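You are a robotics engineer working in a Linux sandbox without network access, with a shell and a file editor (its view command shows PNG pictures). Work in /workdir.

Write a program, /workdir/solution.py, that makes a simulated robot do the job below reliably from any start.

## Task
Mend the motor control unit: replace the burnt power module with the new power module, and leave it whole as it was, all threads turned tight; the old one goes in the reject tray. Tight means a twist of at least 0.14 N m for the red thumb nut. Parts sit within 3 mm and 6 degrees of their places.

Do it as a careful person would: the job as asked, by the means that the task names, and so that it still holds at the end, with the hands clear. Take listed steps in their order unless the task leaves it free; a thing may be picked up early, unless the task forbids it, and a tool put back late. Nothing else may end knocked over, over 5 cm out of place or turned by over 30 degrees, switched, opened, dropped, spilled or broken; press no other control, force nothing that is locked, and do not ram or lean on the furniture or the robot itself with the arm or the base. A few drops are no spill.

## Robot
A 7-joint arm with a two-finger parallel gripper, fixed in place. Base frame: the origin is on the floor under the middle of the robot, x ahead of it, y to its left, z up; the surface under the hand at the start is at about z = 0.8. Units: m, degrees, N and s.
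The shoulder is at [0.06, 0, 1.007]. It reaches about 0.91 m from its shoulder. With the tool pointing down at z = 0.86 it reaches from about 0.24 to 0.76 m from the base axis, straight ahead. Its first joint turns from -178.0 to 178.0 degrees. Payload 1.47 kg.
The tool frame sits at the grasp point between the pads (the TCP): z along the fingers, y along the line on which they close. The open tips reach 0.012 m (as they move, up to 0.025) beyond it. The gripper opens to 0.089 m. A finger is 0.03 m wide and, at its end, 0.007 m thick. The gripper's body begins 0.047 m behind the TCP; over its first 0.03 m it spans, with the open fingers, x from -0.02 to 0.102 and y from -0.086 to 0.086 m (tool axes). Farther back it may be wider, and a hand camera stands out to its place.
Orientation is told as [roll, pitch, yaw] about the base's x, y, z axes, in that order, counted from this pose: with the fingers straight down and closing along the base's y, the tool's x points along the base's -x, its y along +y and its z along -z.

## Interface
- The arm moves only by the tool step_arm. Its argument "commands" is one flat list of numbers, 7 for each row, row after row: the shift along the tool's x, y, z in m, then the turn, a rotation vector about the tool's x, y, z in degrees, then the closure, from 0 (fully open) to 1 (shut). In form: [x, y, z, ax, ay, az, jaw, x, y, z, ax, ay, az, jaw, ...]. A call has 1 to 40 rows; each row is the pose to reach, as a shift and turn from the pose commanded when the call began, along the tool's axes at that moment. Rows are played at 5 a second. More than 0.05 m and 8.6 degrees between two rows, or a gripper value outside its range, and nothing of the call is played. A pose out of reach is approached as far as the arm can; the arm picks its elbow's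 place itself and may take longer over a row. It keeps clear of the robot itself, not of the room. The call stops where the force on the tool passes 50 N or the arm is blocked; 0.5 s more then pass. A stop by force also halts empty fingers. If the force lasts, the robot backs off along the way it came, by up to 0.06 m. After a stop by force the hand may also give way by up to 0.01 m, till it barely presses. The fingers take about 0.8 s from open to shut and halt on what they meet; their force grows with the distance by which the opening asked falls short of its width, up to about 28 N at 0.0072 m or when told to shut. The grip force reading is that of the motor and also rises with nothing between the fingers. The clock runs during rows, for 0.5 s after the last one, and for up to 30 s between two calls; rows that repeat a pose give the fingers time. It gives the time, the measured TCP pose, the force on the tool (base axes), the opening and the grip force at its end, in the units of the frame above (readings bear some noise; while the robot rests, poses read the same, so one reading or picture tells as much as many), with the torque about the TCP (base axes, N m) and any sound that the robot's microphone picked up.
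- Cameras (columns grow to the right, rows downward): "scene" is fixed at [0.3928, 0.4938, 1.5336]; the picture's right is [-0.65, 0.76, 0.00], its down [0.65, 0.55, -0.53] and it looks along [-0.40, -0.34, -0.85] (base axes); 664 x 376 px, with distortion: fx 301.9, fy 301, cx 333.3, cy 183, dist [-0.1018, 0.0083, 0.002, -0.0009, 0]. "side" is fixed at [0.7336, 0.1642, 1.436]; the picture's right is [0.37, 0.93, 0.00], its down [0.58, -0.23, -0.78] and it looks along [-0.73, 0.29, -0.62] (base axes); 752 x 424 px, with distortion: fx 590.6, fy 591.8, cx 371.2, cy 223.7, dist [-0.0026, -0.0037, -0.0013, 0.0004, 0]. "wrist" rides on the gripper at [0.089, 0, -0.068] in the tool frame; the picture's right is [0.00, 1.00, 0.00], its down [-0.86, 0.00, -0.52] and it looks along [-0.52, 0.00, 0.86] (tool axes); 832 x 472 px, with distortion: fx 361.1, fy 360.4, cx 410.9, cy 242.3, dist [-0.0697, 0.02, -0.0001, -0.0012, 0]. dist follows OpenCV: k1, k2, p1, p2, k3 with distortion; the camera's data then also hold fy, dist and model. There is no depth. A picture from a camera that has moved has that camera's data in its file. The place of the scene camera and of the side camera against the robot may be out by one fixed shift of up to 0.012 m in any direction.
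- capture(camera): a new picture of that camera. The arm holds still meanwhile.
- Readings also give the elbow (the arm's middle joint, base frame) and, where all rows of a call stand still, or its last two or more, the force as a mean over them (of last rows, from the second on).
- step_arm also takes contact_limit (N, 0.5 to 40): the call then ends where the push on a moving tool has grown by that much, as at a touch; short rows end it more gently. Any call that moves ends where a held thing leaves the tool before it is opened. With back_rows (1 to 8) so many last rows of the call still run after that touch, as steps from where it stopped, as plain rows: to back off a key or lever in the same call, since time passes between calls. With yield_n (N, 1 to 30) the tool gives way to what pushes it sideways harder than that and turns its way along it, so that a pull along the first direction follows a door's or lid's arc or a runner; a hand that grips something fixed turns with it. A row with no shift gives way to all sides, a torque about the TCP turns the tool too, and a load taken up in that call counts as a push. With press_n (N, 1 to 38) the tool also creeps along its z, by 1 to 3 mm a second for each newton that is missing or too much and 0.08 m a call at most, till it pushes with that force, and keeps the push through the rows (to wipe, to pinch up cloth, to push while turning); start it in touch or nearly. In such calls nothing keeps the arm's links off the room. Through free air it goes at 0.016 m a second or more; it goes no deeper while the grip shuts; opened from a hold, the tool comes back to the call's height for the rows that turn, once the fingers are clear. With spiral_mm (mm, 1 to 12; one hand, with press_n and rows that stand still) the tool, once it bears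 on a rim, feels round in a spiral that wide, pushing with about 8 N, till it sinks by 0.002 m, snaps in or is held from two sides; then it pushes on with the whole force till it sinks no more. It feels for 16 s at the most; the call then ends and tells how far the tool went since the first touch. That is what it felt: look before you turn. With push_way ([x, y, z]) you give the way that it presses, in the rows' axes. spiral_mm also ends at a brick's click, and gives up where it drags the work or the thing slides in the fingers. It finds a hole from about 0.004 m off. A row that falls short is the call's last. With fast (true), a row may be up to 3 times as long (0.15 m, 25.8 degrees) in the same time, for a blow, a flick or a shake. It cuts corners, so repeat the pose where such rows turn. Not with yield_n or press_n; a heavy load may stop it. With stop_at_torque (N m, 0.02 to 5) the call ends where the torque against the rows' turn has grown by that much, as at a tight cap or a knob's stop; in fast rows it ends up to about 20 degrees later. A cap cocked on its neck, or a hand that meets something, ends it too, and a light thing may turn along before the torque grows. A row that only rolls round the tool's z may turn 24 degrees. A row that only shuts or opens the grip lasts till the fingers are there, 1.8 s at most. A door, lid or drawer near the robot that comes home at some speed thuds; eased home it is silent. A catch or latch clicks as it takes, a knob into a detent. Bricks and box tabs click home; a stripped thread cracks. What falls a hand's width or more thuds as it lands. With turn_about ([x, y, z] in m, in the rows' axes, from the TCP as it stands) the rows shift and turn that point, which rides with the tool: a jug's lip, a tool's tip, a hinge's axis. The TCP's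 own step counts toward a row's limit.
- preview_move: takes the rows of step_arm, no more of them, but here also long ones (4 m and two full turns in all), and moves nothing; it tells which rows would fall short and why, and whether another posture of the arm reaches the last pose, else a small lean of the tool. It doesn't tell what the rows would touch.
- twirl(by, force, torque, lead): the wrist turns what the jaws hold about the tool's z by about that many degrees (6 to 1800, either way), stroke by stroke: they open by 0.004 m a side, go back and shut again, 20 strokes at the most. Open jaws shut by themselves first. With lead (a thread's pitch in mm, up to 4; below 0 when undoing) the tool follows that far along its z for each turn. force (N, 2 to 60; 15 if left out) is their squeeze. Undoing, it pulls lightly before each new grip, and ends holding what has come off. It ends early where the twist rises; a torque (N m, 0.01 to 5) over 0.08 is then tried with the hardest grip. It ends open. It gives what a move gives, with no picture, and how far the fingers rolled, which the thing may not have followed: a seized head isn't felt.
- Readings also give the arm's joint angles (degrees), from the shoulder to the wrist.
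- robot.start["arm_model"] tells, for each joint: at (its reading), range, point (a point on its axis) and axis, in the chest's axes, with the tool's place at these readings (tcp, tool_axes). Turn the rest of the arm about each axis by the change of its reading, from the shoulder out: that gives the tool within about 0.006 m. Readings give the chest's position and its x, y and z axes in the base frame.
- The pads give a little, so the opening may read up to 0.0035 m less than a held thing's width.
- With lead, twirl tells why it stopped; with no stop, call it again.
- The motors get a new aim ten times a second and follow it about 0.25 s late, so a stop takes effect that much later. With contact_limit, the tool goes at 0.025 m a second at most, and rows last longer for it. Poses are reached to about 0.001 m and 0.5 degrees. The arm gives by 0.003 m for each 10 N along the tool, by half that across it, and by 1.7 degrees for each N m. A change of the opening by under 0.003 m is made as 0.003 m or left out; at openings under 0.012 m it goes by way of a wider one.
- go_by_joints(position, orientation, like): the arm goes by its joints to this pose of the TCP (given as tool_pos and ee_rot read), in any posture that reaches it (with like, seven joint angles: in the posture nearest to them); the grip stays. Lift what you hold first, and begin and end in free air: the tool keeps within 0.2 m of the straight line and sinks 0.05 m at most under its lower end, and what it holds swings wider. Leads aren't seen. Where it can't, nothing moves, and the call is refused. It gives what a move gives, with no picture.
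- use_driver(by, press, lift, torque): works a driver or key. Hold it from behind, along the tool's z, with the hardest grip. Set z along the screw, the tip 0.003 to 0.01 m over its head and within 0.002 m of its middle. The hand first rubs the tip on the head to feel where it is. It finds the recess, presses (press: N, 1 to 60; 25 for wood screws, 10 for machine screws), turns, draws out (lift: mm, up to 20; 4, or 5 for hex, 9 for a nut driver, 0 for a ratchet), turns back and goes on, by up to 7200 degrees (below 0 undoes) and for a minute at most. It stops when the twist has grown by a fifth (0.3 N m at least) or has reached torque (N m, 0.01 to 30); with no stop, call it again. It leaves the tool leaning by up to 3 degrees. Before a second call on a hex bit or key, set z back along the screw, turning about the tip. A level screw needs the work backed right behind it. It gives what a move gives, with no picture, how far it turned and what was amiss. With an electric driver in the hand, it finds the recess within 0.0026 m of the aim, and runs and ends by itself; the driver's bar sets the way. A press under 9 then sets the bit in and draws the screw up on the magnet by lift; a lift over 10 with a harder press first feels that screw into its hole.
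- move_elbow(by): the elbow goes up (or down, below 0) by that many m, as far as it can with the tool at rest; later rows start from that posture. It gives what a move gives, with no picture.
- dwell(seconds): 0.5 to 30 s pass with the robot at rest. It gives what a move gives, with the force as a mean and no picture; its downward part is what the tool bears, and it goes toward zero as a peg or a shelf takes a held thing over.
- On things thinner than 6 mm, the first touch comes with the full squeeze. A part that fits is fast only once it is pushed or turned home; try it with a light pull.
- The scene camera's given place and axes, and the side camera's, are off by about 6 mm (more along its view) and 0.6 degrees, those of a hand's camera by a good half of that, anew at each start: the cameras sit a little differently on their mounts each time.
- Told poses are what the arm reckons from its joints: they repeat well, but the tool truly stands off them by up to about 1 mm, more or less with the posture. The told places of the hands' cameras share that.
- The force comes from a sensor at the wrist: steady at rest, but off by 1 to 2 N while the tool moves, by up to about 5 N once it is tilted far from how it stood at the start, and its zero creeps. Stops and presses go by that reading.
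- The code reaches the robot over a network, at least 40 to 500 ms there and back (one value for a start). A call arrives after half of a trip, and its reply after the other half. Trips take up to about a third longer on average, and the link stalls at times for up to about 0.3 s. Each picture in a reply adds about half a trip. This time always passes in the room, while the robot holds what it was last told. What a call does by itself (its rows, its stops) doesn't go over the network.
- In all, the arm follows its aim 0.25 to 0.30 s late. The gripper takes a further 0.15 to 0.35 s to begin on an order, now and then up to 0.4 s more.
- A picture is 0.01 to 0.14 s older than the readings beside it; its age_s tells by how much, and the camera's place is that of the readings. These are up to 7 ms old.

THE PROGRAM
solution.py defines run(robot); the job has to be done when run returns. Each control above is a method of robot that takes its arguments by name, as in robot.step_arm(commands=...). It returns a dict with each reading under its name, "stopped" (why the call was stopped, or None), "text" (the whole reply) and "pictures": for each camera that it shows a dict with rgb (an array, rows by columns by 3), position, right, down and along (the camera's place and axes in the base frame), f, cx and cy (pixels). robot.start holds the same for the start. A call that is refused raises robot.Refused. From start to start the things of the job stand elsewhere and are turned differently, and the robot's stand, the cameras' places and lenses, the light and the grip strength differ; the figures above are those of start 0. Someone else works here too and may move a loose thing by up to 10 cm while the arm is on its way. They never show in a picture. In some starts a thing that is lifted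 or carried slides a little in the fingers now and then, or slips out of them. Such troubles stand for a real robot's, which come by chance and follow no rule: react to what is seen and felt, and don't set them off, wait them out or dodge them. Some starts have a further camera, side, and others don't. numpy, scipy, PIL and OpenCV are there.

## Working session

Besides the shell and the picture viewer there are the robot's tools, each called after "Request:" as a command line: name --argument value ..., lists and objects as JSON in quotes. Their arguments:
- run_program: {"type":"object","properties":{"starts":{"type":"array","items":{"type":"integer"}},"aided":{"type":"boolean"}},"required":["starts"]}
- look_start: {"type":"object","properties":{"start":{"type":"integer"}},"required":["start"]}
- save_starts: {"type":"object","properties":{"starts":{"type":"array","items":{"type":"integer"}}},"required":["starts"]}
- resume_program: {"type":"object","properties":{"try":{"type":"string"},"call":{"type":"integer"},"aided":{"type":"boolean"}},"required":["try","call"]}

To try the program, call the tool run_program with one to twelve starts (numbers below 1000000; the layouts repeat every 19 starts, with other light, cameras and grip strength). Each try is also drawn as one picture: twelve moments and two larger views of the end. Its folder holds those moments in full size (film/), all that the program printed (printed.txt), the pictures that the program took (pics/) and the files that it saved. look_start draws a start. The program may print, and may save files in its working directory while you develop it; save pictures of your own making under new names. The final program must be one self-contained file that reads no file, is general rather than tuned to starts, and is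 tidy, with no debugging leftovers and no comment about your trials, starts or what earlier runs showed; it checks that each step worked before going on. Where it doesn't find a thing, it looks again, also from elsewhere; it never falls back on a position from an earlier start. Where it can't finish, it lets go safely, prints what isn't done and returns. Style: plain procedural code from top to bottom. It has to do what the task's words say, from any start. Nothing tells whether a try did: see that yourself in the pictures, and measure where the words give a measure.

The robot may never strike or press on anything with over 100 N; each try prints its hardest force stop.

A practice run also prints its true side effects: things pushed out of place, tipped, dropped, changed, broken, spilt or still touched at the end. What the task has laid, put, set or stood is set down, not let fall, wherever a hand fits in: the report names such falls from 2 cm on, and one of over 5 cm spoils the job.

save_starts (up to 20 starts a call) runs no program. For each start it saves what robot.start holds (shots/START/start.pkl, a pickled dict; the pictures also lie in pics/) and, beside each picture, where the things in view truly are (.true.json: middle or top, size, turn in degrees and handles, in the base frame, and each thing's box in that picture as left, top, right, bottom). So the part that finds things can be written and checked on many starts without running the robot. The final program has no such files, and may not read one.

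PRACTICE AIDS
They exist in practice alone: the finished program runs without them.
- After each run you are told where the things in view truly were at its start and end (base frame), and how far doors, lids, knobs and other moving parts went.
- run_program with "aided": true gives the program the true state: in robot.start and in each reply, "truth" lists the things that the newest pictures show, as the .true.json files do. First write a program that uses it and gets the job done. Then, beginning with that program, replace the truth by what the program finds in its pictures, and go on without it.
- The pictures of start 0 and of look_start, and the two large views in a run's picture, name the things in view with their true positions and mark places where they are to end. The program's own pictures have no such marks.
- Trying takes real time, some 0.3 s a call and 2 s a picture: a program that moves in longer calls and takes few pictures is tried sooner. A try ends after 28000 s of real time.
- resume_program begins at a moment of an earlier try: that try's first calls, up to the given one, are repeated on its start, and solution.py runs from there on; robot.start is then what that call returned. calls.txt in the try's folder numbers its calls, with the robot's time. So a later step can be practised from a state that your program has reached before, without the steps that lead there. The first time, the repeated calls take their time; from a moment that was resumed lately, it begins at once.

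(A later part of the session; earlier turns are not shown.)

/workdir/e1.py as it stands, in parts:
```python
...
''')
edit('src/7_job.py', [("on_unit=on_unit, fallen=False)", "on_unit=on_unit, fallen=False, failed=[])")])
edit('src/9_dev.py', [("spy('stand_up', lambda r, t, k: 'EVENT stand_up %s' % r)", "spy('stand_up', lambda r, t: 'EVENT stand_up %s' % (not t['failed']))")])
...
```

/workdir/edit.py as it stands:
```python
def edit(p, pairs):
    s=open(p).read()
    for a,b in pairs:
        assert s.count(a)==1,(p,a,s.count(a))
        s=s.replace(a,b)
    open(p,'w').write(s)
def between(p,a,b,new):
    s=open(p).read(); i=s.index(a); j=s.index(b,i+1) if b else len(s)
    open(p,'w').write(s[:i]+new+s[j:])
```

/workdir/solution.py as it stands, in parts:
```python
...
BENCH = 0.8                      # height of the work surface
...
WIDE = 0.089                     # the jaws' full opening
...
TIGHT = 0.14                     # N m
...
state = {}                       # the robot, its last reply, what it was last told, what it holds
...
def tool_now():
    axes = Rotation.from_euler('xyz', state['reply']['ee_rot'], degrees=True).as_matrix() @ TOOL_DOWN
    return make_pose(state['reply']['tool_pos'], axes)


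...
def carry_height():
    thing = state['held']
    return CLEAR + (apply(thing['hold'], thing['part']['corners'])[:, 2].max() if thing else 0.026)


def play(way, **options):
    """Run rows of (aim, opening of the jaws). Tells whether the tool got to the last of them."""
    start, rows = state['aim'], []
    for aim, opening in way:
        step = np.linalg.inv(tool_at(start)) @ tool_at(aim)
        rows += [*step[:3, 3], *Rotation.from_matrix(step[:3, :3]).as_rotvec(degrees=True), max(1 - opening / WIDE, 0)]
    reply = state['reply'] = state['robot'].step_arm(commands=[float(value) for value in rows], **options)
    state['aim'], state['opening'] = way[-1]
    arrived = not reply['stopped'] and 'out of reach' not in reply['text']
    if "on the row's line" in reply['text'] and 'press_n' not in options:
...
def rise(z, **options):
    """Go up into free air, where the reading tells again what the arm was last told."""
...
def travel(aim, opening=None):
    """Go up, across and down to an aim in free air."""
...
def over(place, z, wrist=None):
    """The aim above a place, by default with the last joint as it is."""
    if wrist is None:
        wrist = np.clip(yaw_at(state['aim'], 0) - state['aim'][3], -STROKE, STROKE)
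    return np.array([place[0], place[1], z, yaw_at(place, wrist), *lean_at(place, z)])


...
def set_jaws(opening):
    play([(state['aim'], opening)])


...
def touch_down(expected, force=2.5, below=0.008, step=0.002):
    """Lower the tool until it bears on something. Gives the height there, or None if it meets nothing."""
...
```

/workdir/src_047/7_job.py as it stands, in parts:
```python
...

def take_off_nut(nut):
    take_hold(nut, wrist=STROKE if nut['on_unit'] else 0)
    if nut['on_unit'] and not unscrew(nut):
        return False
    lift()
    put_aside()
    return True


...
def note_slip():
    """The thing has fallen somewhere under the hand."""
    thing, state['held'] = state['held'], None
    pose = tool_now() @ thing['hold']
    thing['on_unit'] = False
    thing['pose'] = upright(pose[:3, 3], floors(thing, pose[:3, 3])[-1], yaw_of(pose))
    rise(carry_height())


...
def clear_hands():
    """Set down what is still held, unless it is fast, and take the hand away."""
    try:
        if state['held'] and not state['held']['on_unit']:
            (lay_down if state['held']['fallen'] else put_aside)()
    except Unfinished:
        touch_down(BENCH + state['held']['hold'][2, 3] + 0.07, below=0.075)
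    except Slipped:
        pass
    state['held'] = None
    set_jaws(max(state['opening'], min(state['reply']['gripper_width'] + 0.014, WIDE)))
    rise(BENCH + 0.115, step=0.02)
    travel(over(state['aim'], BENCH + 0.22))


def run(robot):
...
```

View /workdir/runs/047_start124/film.png

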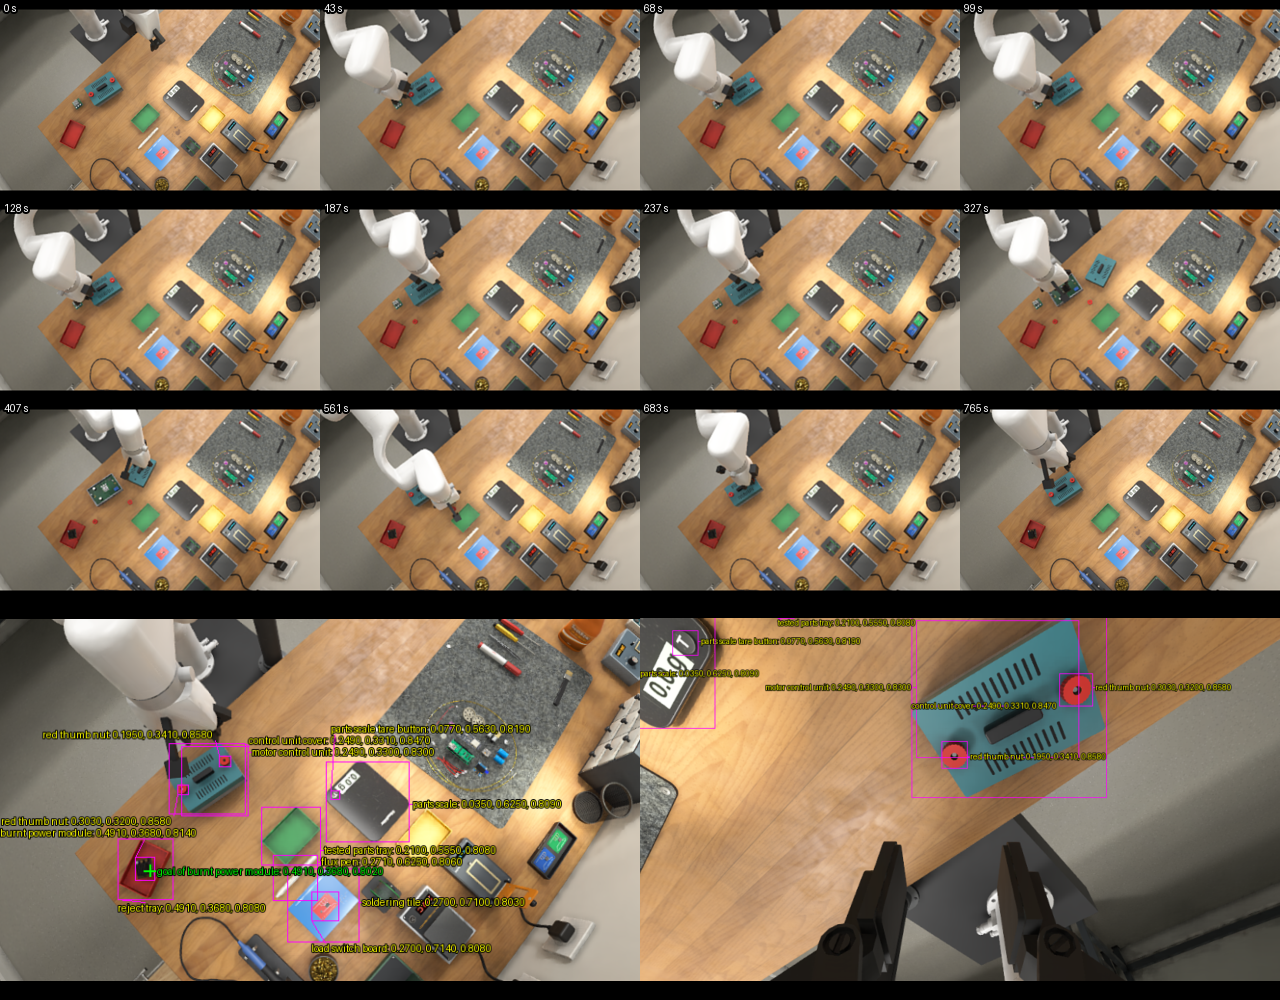

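```bash
cd /workdir && for s in $(seq 117 128); do echo -n "$s: "; ls runs/047_start$s/pics/*wrist.png | wc -l; done; ls runs/047_start124/pics | grep png | tr '\n' ' '; cat mont.py
```

```text
117: 46
118: 53
119: 46
120: 46
121: 50
122: 53
123: 50
124: 57
125: 50
126: 46
127: 46
128: 46
000_scene.png 000_side.png 000_wrist.png 002_wrist.png 005_wrist.png 007_wrist.png 010_wrist.png 013_wrist.png 018_wrist.png 024_wrist.png 027_wrist.png 030_wrist.png 034_wrist.png 108_wrist.png 111_wrist.png 115_wrist.png 181_wrist.png 184_wrist.png 189_wrist.png 201_wrist.png 203_wrist.png 205_wrist.png 209_wrist.png 213_wrist.png 222_wrist.png 229_wrist.png 231_wrist.png 233_wrist.png 237_wrist.png 241_wrist.png 245_wrist.png 255_wrist.png 257_wrist.png 260_wrist.png 265_wrist.png 269_wrist.png 271_wrist.png 280_wrist.png 282_wrist.png 285_wrist.png 289_wrist.png 293_wrist.png 296_wrist.png 342_wrist.png 345_wrist.png 356_wrist.png 358_wrist.png 360_wrist.png 363_wrist.png 365_wrist.png 367_wrist.png 369_wrist.png 371_wrist.png 373_wrist.png 376_wrist.png 379_wrist.png 383_wrist.png 387_wrist.png 389_wrist.png import pickle, cv2, numpy as np
for cam in ['scene','wrist','side']:
    ims=[]
    for s in range(19):
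        d=pickle.load(open(f'shots/{s}/start.pkl','rb'))
        im=d['pictures'][cam]['rgb'][:,:,::-1].copy()
        print(cam,s,im.shape, d['pictures'][cam]['f'], d['pictures'][cam]['position'])
        im=cv2.resize(im,(664,376))
        cv2.putText(im,str(s),(5,25),0,0.9,(0,255,255),2)
        ims.append(im)
    ims.append(np.zeros_like(ims[0]));ims.append(np.zeros_like(ims[0]))
    rows=[np.hstack(ims[i:i+3]) for i in range(0,21,3)]
    cv2.imwrite(f'v/{cam}_a.jpg',np.vstack(rows[:4]))
    cv2.imwrite(f'v/{cam}_b.jpg',np.vstack(rows[4:]))
```

```bash
cd /workdir && cat > sheet.py <<'E'
import sys, glob, cv2, numpy as np
run, a, b = sys.argv[1], int(sys.argv[2]), int(sys.argv[3])
fs=[f for f in sorted(glob.glob(f'runs/{run}/pics/*_wrist.png')) if a<=int(f.split('/')[-1][:3])<=b]
ims=[]
for f in fs:
    im=cv2.resize(cv2.imread(f),(333,189)); cv2.putText(im,f.split('/')[-1][:3],(4,20),0,0.6,(0,255,255),2); ims.append(im)
while len(ims)%5: ims.append(np.zeros_like(ims[0]))
cv2.imwrite('v/a.jpg',np.vstack([np.hstack(ims[i:i+5]) for i in range(0,len(ims),5)]))
E
python3 sheet.py 047_start124 280 400
```

```text
(no output)
```

View /workdir/v/a.jpg

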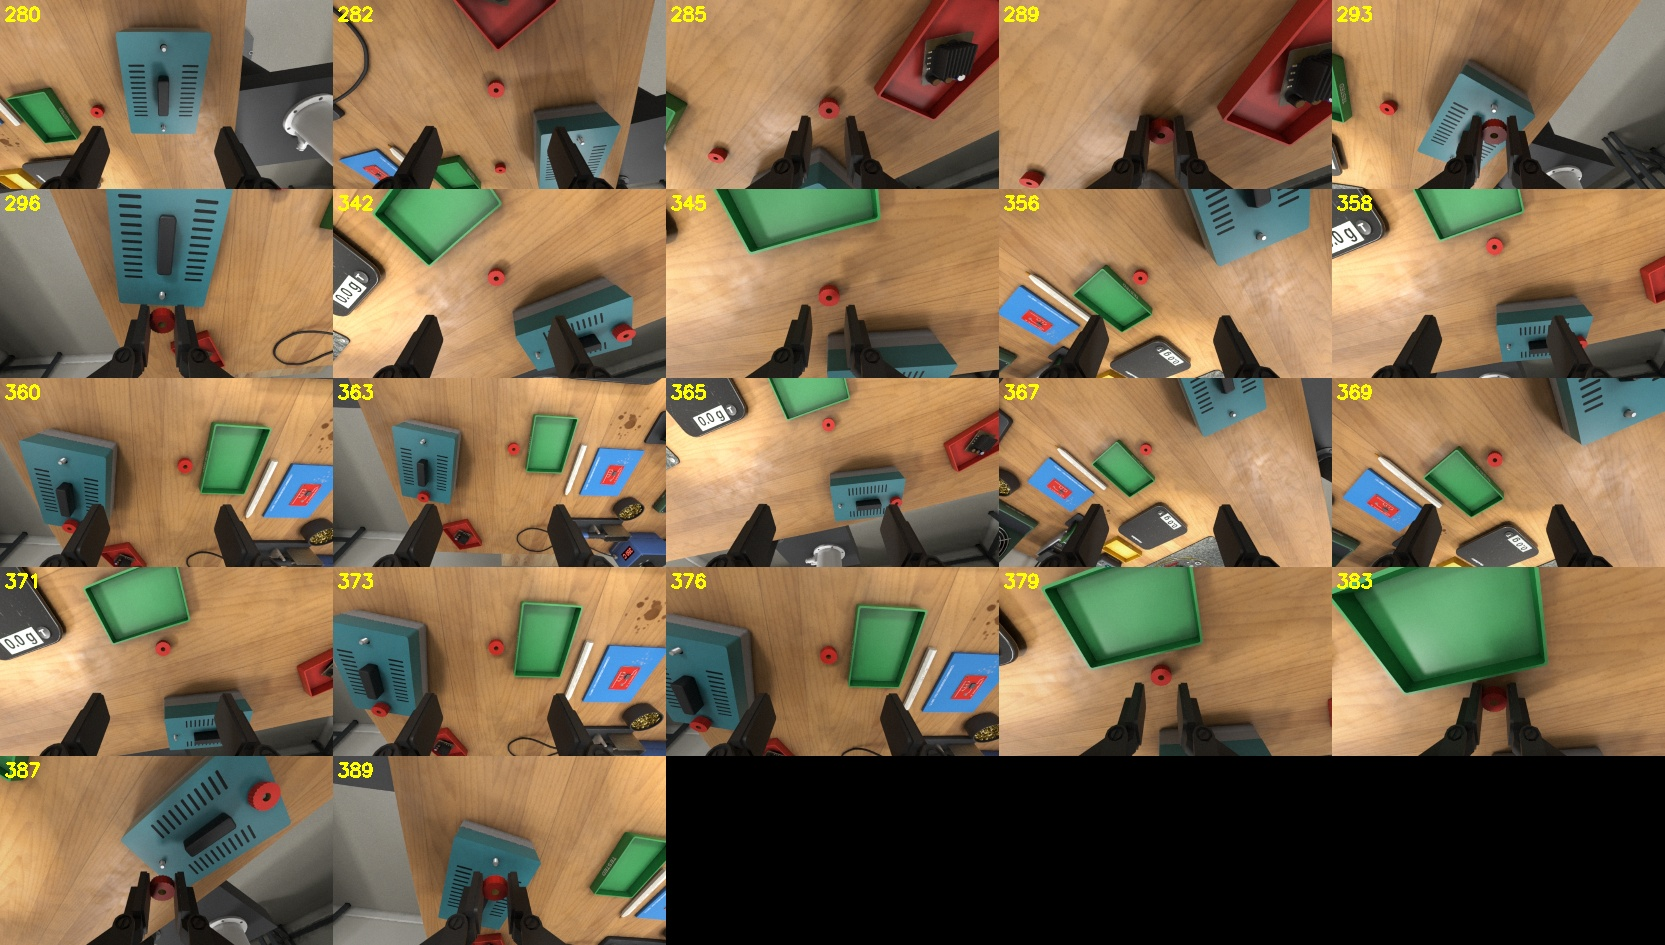

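```bash
cd /workdir && for s in 117 118 121 122 123 125; do echo -n "$s: "; ls runs/047_start$s/pics | grep wrist.png | cut -c1-3 | tr '\n' ' '; echo; done; python3 sheet.py 047_start118 185 420; cp v/a.jpg v/b.jpg; python3 sheet.py 047_start122 185 420
```

```text
117: 000 002 005 007 010 013 018 023 026 029 033 100 103 107 168 170 175 187 189 191 194 199 207 215 217 219 223 227 231 245 247 251 255 259 261 271 273 276 280 285 287 334 337 343 347 349 
118: 000 002 005 007 010 013 018 024 027 030 035 104 106 111 172 174 178 191 193 195 198 203 211 219 221 223 226 231 242 244 246 248 251 254 258 262 274 276 279 284 288 290 298 300 304 308 312 314 360 363 368 372 374 
121: 000 003 005 008 011 014 019 025 028 031 036 110 113 120 181 183 187 199 202 204 207 212 220 229 231 233 236 239 241 244 247 252 256 268 270 274 278 282 284 292 294 297 301 305 308 354 357 363 367 370 
122: 000 002 005 007 010 013 018 023 026 029 033 106 109 113 174 176 180 192 195 197 200 204 212 219 222 224 227 232 240 242 244 246 249 252 256 260 271 273 276 282 286 288 298 300 304 309 313 315 361 364 369 373 375 
123: 000 002 005 007 010 013 018 023 026 029 033 100 102 107 168 170 174 186 188 191 194 199 208 215 218 220 223 227 232 243 245 248 252 256 259 266 268 271 274 276 279 282 286 290 292 339 342 347 352 354 
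125: 000 002 005 007 010 013 018 024 027 030 034 108 111 115 175 178 182 194 196 198 202 206 216 223 225 227 231 238 242 253 255 259 264 268 270 279 281 284 287 289 291 295 299 303 305 354 357 362 366 369 
```

View /workdir/v/b.jpg

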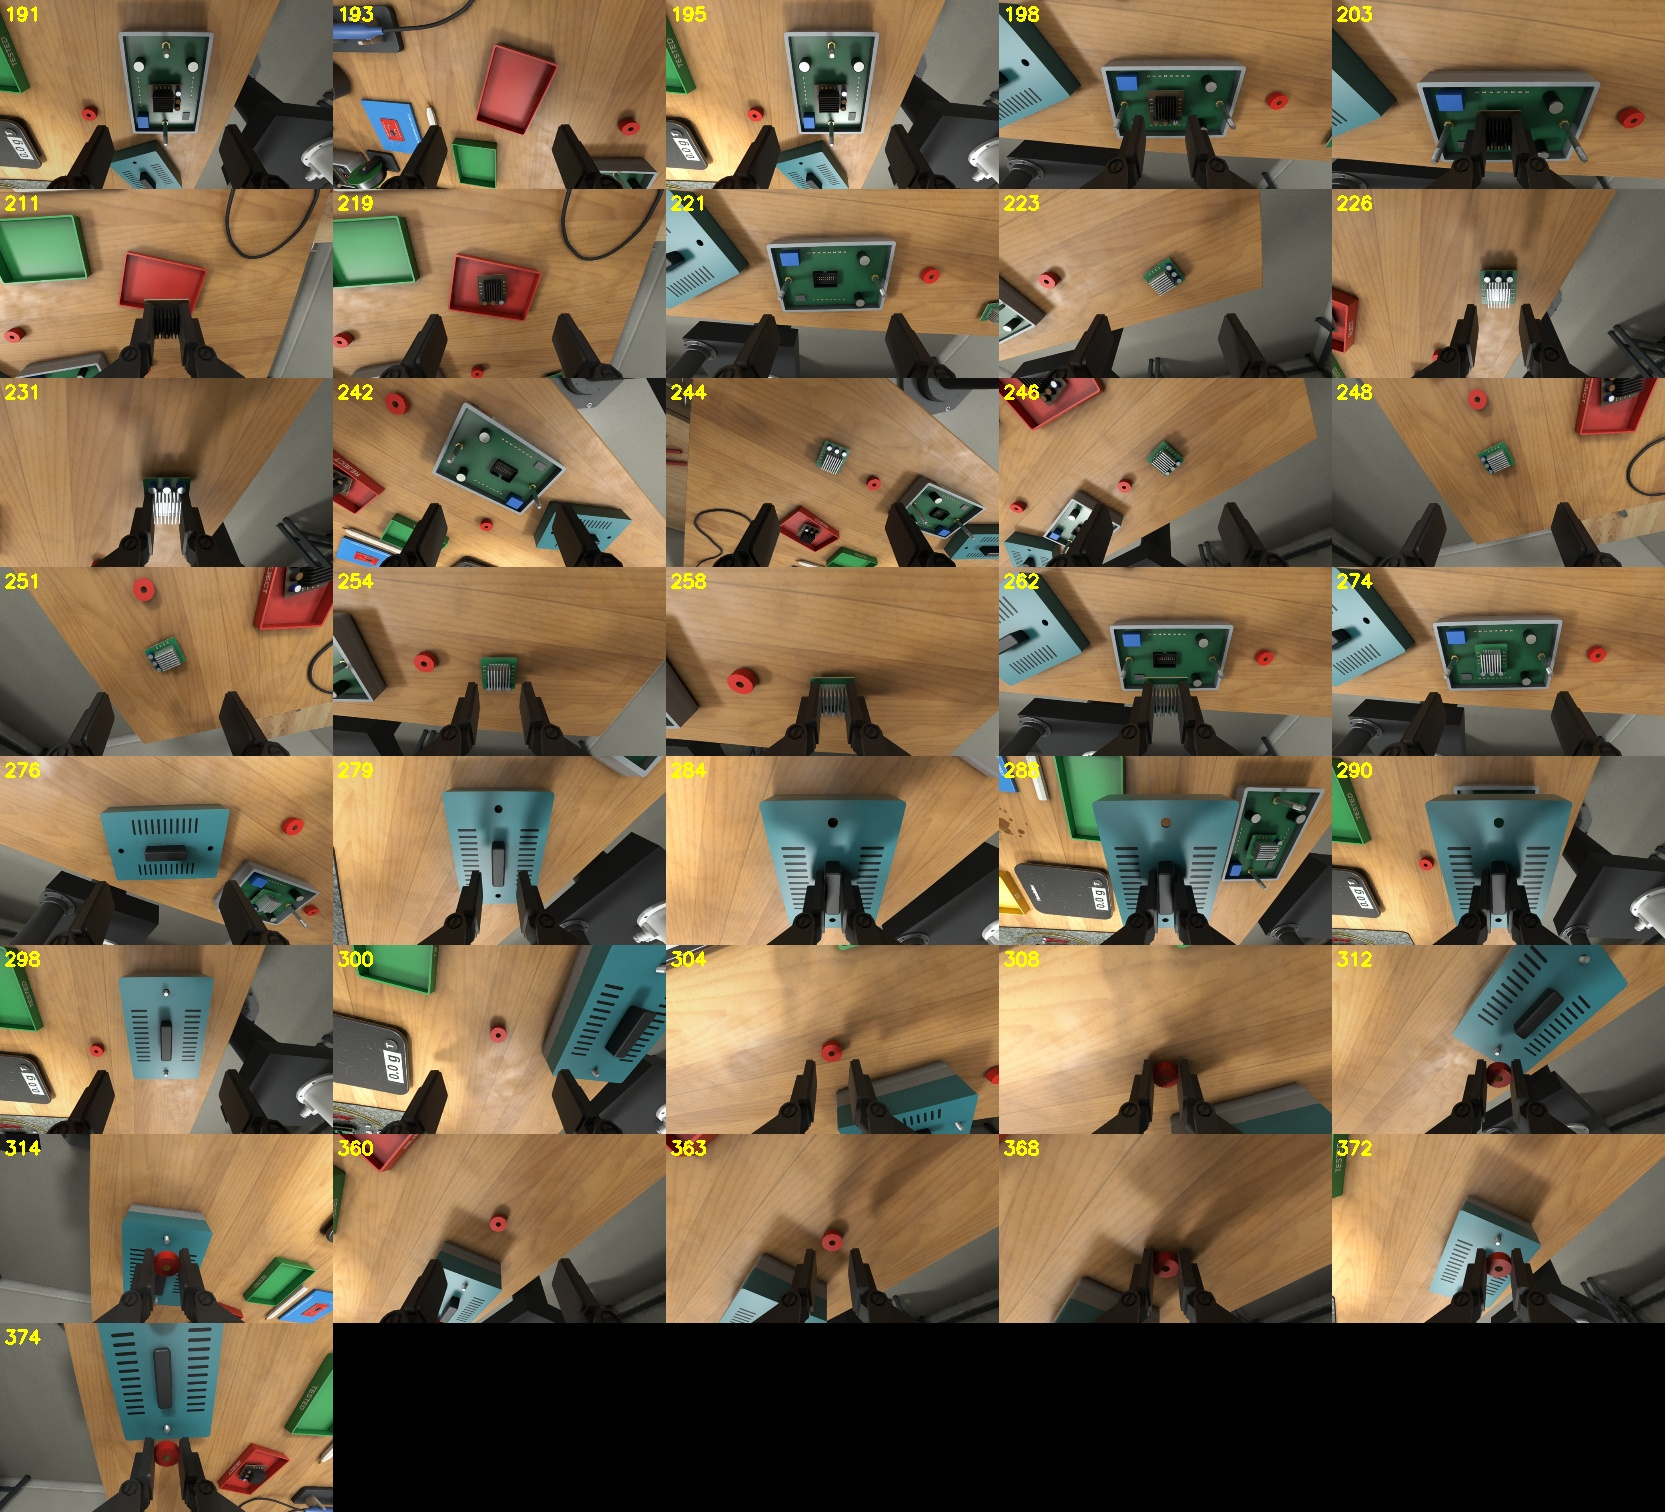

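View /workdir/v/a.jpg

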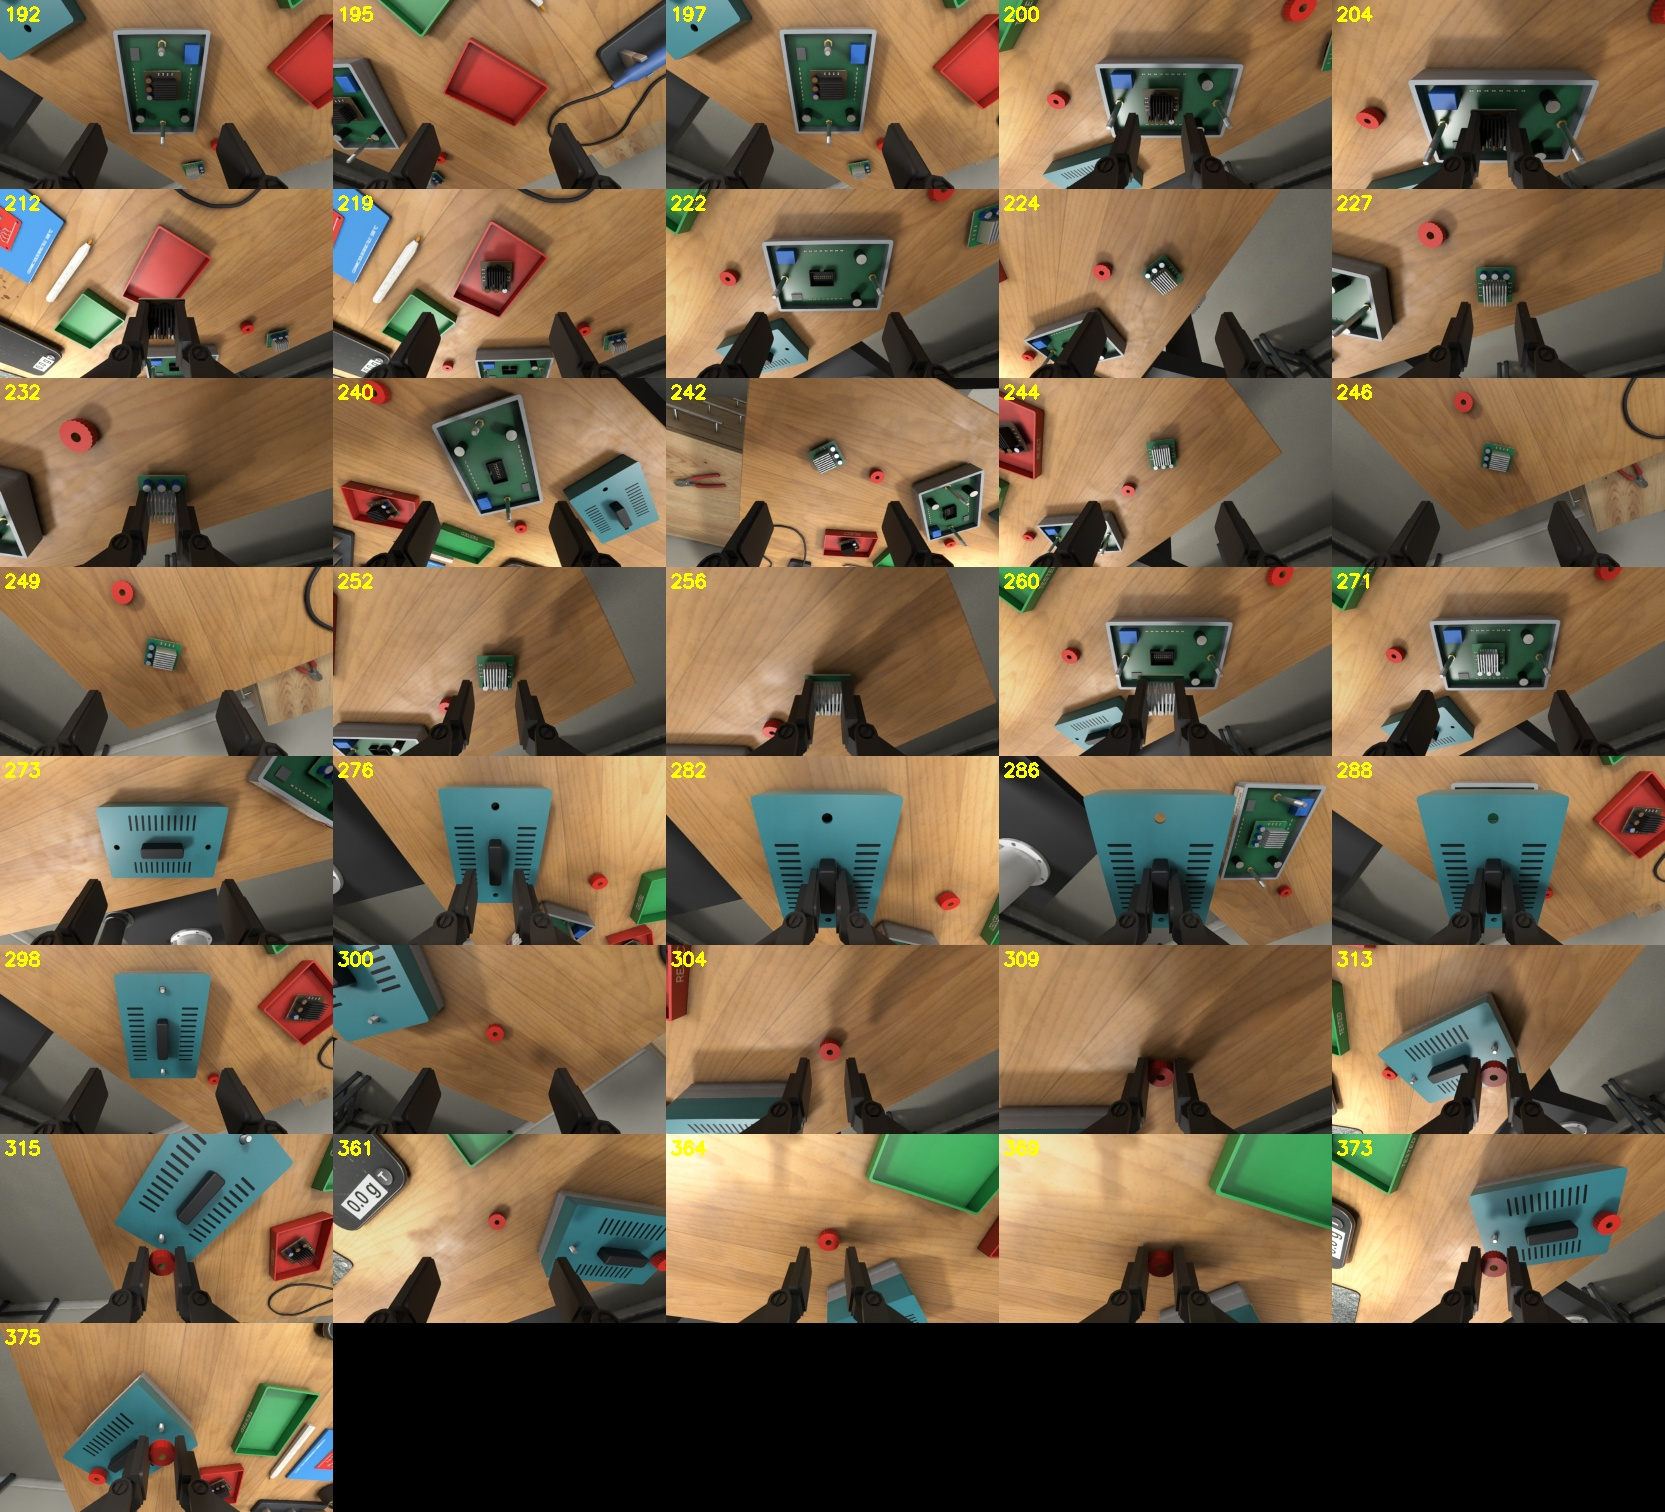

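```bash
cd /workdir && python3 - <<'E'
from edit import edit
edit('src/7_job.py',[("""        take_off_nut(nut)
        return False
    return reached > TIGHT
""","""        take_off_nut(nut)
        return False
    if reached > TIGHT:
        print('A thumb nut is turned tight, to %.2f N m.' % reached)
    return reached > TIGHT
"""),
("""    thing, state['held'] = state['held'], None
    pose = tool_now() @ thing['hold']
""","""    thing, state['held'] = state['held'], None
    print('The %s has slipped out of the fingers.' % thing['part']['name'])
    pose = tool_now() @ thing['hold']
"""),
("""    try:
        if state['held'] and not state['held']['on_unit']:
            (lay_down if state['held']['fallen'] else put_aside)()
    except Unfinished:
        touch_down(BENCH + state['held']['hold'][2, 3] + 0.07, below=0.075)
    except Slipped:
        pass
    state['held'] = None
    set_jaws(max(state['opening'], min(state['reply']['gripper_width'] + 0.014, WIDE)))
    rise(BENCH + 0.115, step=0.02)
    travel(over(state['aim'], BENCH + 0.22))
""","""    thing = state['held']
    if thing and not thing['on_unit']:
        with suppress(Slipped):
            try:
                (lay_down if thing['fallen'] else put_aside)()
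            except Unfinished:
                touch_down(BENCH + thing['hold'][2, 3] + 0.07, below=0.075)
    state['held'] = None
    set_jaws(max(state['opening'], min(state['reply']['gripper_width'] + 0.014, WIDE)))
    rise(BENCH + 0.115, step=0.02)
    with suppress(Unfinished):
        travel(over(state['aim'], BENCH + 0.22))
""")])
E
bash mk.sh final; awk 'length>120 {print FILENAME": "FNR": "length}' solution.py; grep -n "^$" solution.py | awk -F: '{if ($1==p+1) c++; else c=1; if (c>2) print "3+ blank lines at", $1; p=$1}'; grep -n "^# ------" -B3 solution.py | head -60; tail -c 200 solution.py
```

```text
1645 solution.py
3+ blank lines at 504
3+ blank lines at 505
35-    """The held thing does not come along."""
36-
37-
38:# ---------------------------------------------------------------- geometry
--
82-    return np.linalg.norm(np.asarray(points)[..., :2] - np.asarray(place)[:2], axis=-1)
83-
84-
85:# ---------------------------------------------------------------- the parts
--
190-    RESTS.update({(kind, 'unit'): SOCKET[2], (kind, 'cover'): 0.026, (kind, 'reject tray'): 0.002})
191-
192-
193:# ---------------------------------------------------------------- pictures
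--
503-
504-
505-
506:# ---------------------------------------------------------------- the arm
--
690-    return False
691-
692-
693:# ---------------------------------------------------------------- finding things
--
960-    room[gap(grid, spot) < radius + 0.03] = 0
961-
962-
963:# ---------------------------------------------------------------- taking and putting
--
1145-    raise Unfinished('the %s cannot be set down' % thing['part']['name'])
1146-
1147-
1148:# ---------------------------------------------------------------- standing up what has fallen
--
1251-    raise Unfinished('the %s cannot be set down' % thing['part']['name'])
1252-
1253-
1254:# ---------------------------------------------------------------- the steps of the job
--
1576-    return reached > TIGHT
1577-
1578-
1579:# ---------------------------------------------------------------- the job
       print('Stopped: %s. Not done: %s.' % (trouble, '; '.join(words for words, _, _ in STEPS[index:])))
            break
    else:
        print('The unit is mended and closed.')
    clear_hands()
```

```bash
cd /workdir && python3 - <<'E'
s=open('src/3_vision.py').read().rstrip('\n')+'\n'
open('src/3_vision.py','w').write(s)
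E
head -4 src/4_arm.py | cat -A | head -4; bash mk.sh final; sed -n 498,508p solution.py; md5sum solution.py; cp solution.py x/final_048.py
```

```text
$
$
# ---------------------------------------------------------------- the arm$
# An aim is the tool's x, y, z and yaw, and its lean about the base's x and y.$
1643 solution.py
                              + [3 * scaled])

    result = least_squares(errors, np.zeros(9), loss='soft_l1', f_scale=2)
    return (*unpack(result.x), np.median(np.abs(result.fun)))


# ---------------------------------------------------------------- the arm
# An aim is the tool's x, y, z and yaw, and its lean about the base's x and y.

def azimuth(place):
    return np.degrees(np.arctan2(place[1] - SHOULDER[1], place[0] - SHOULDER[0]))
238c4ed654abd78d154382daa6b71d2a  solution.py
```

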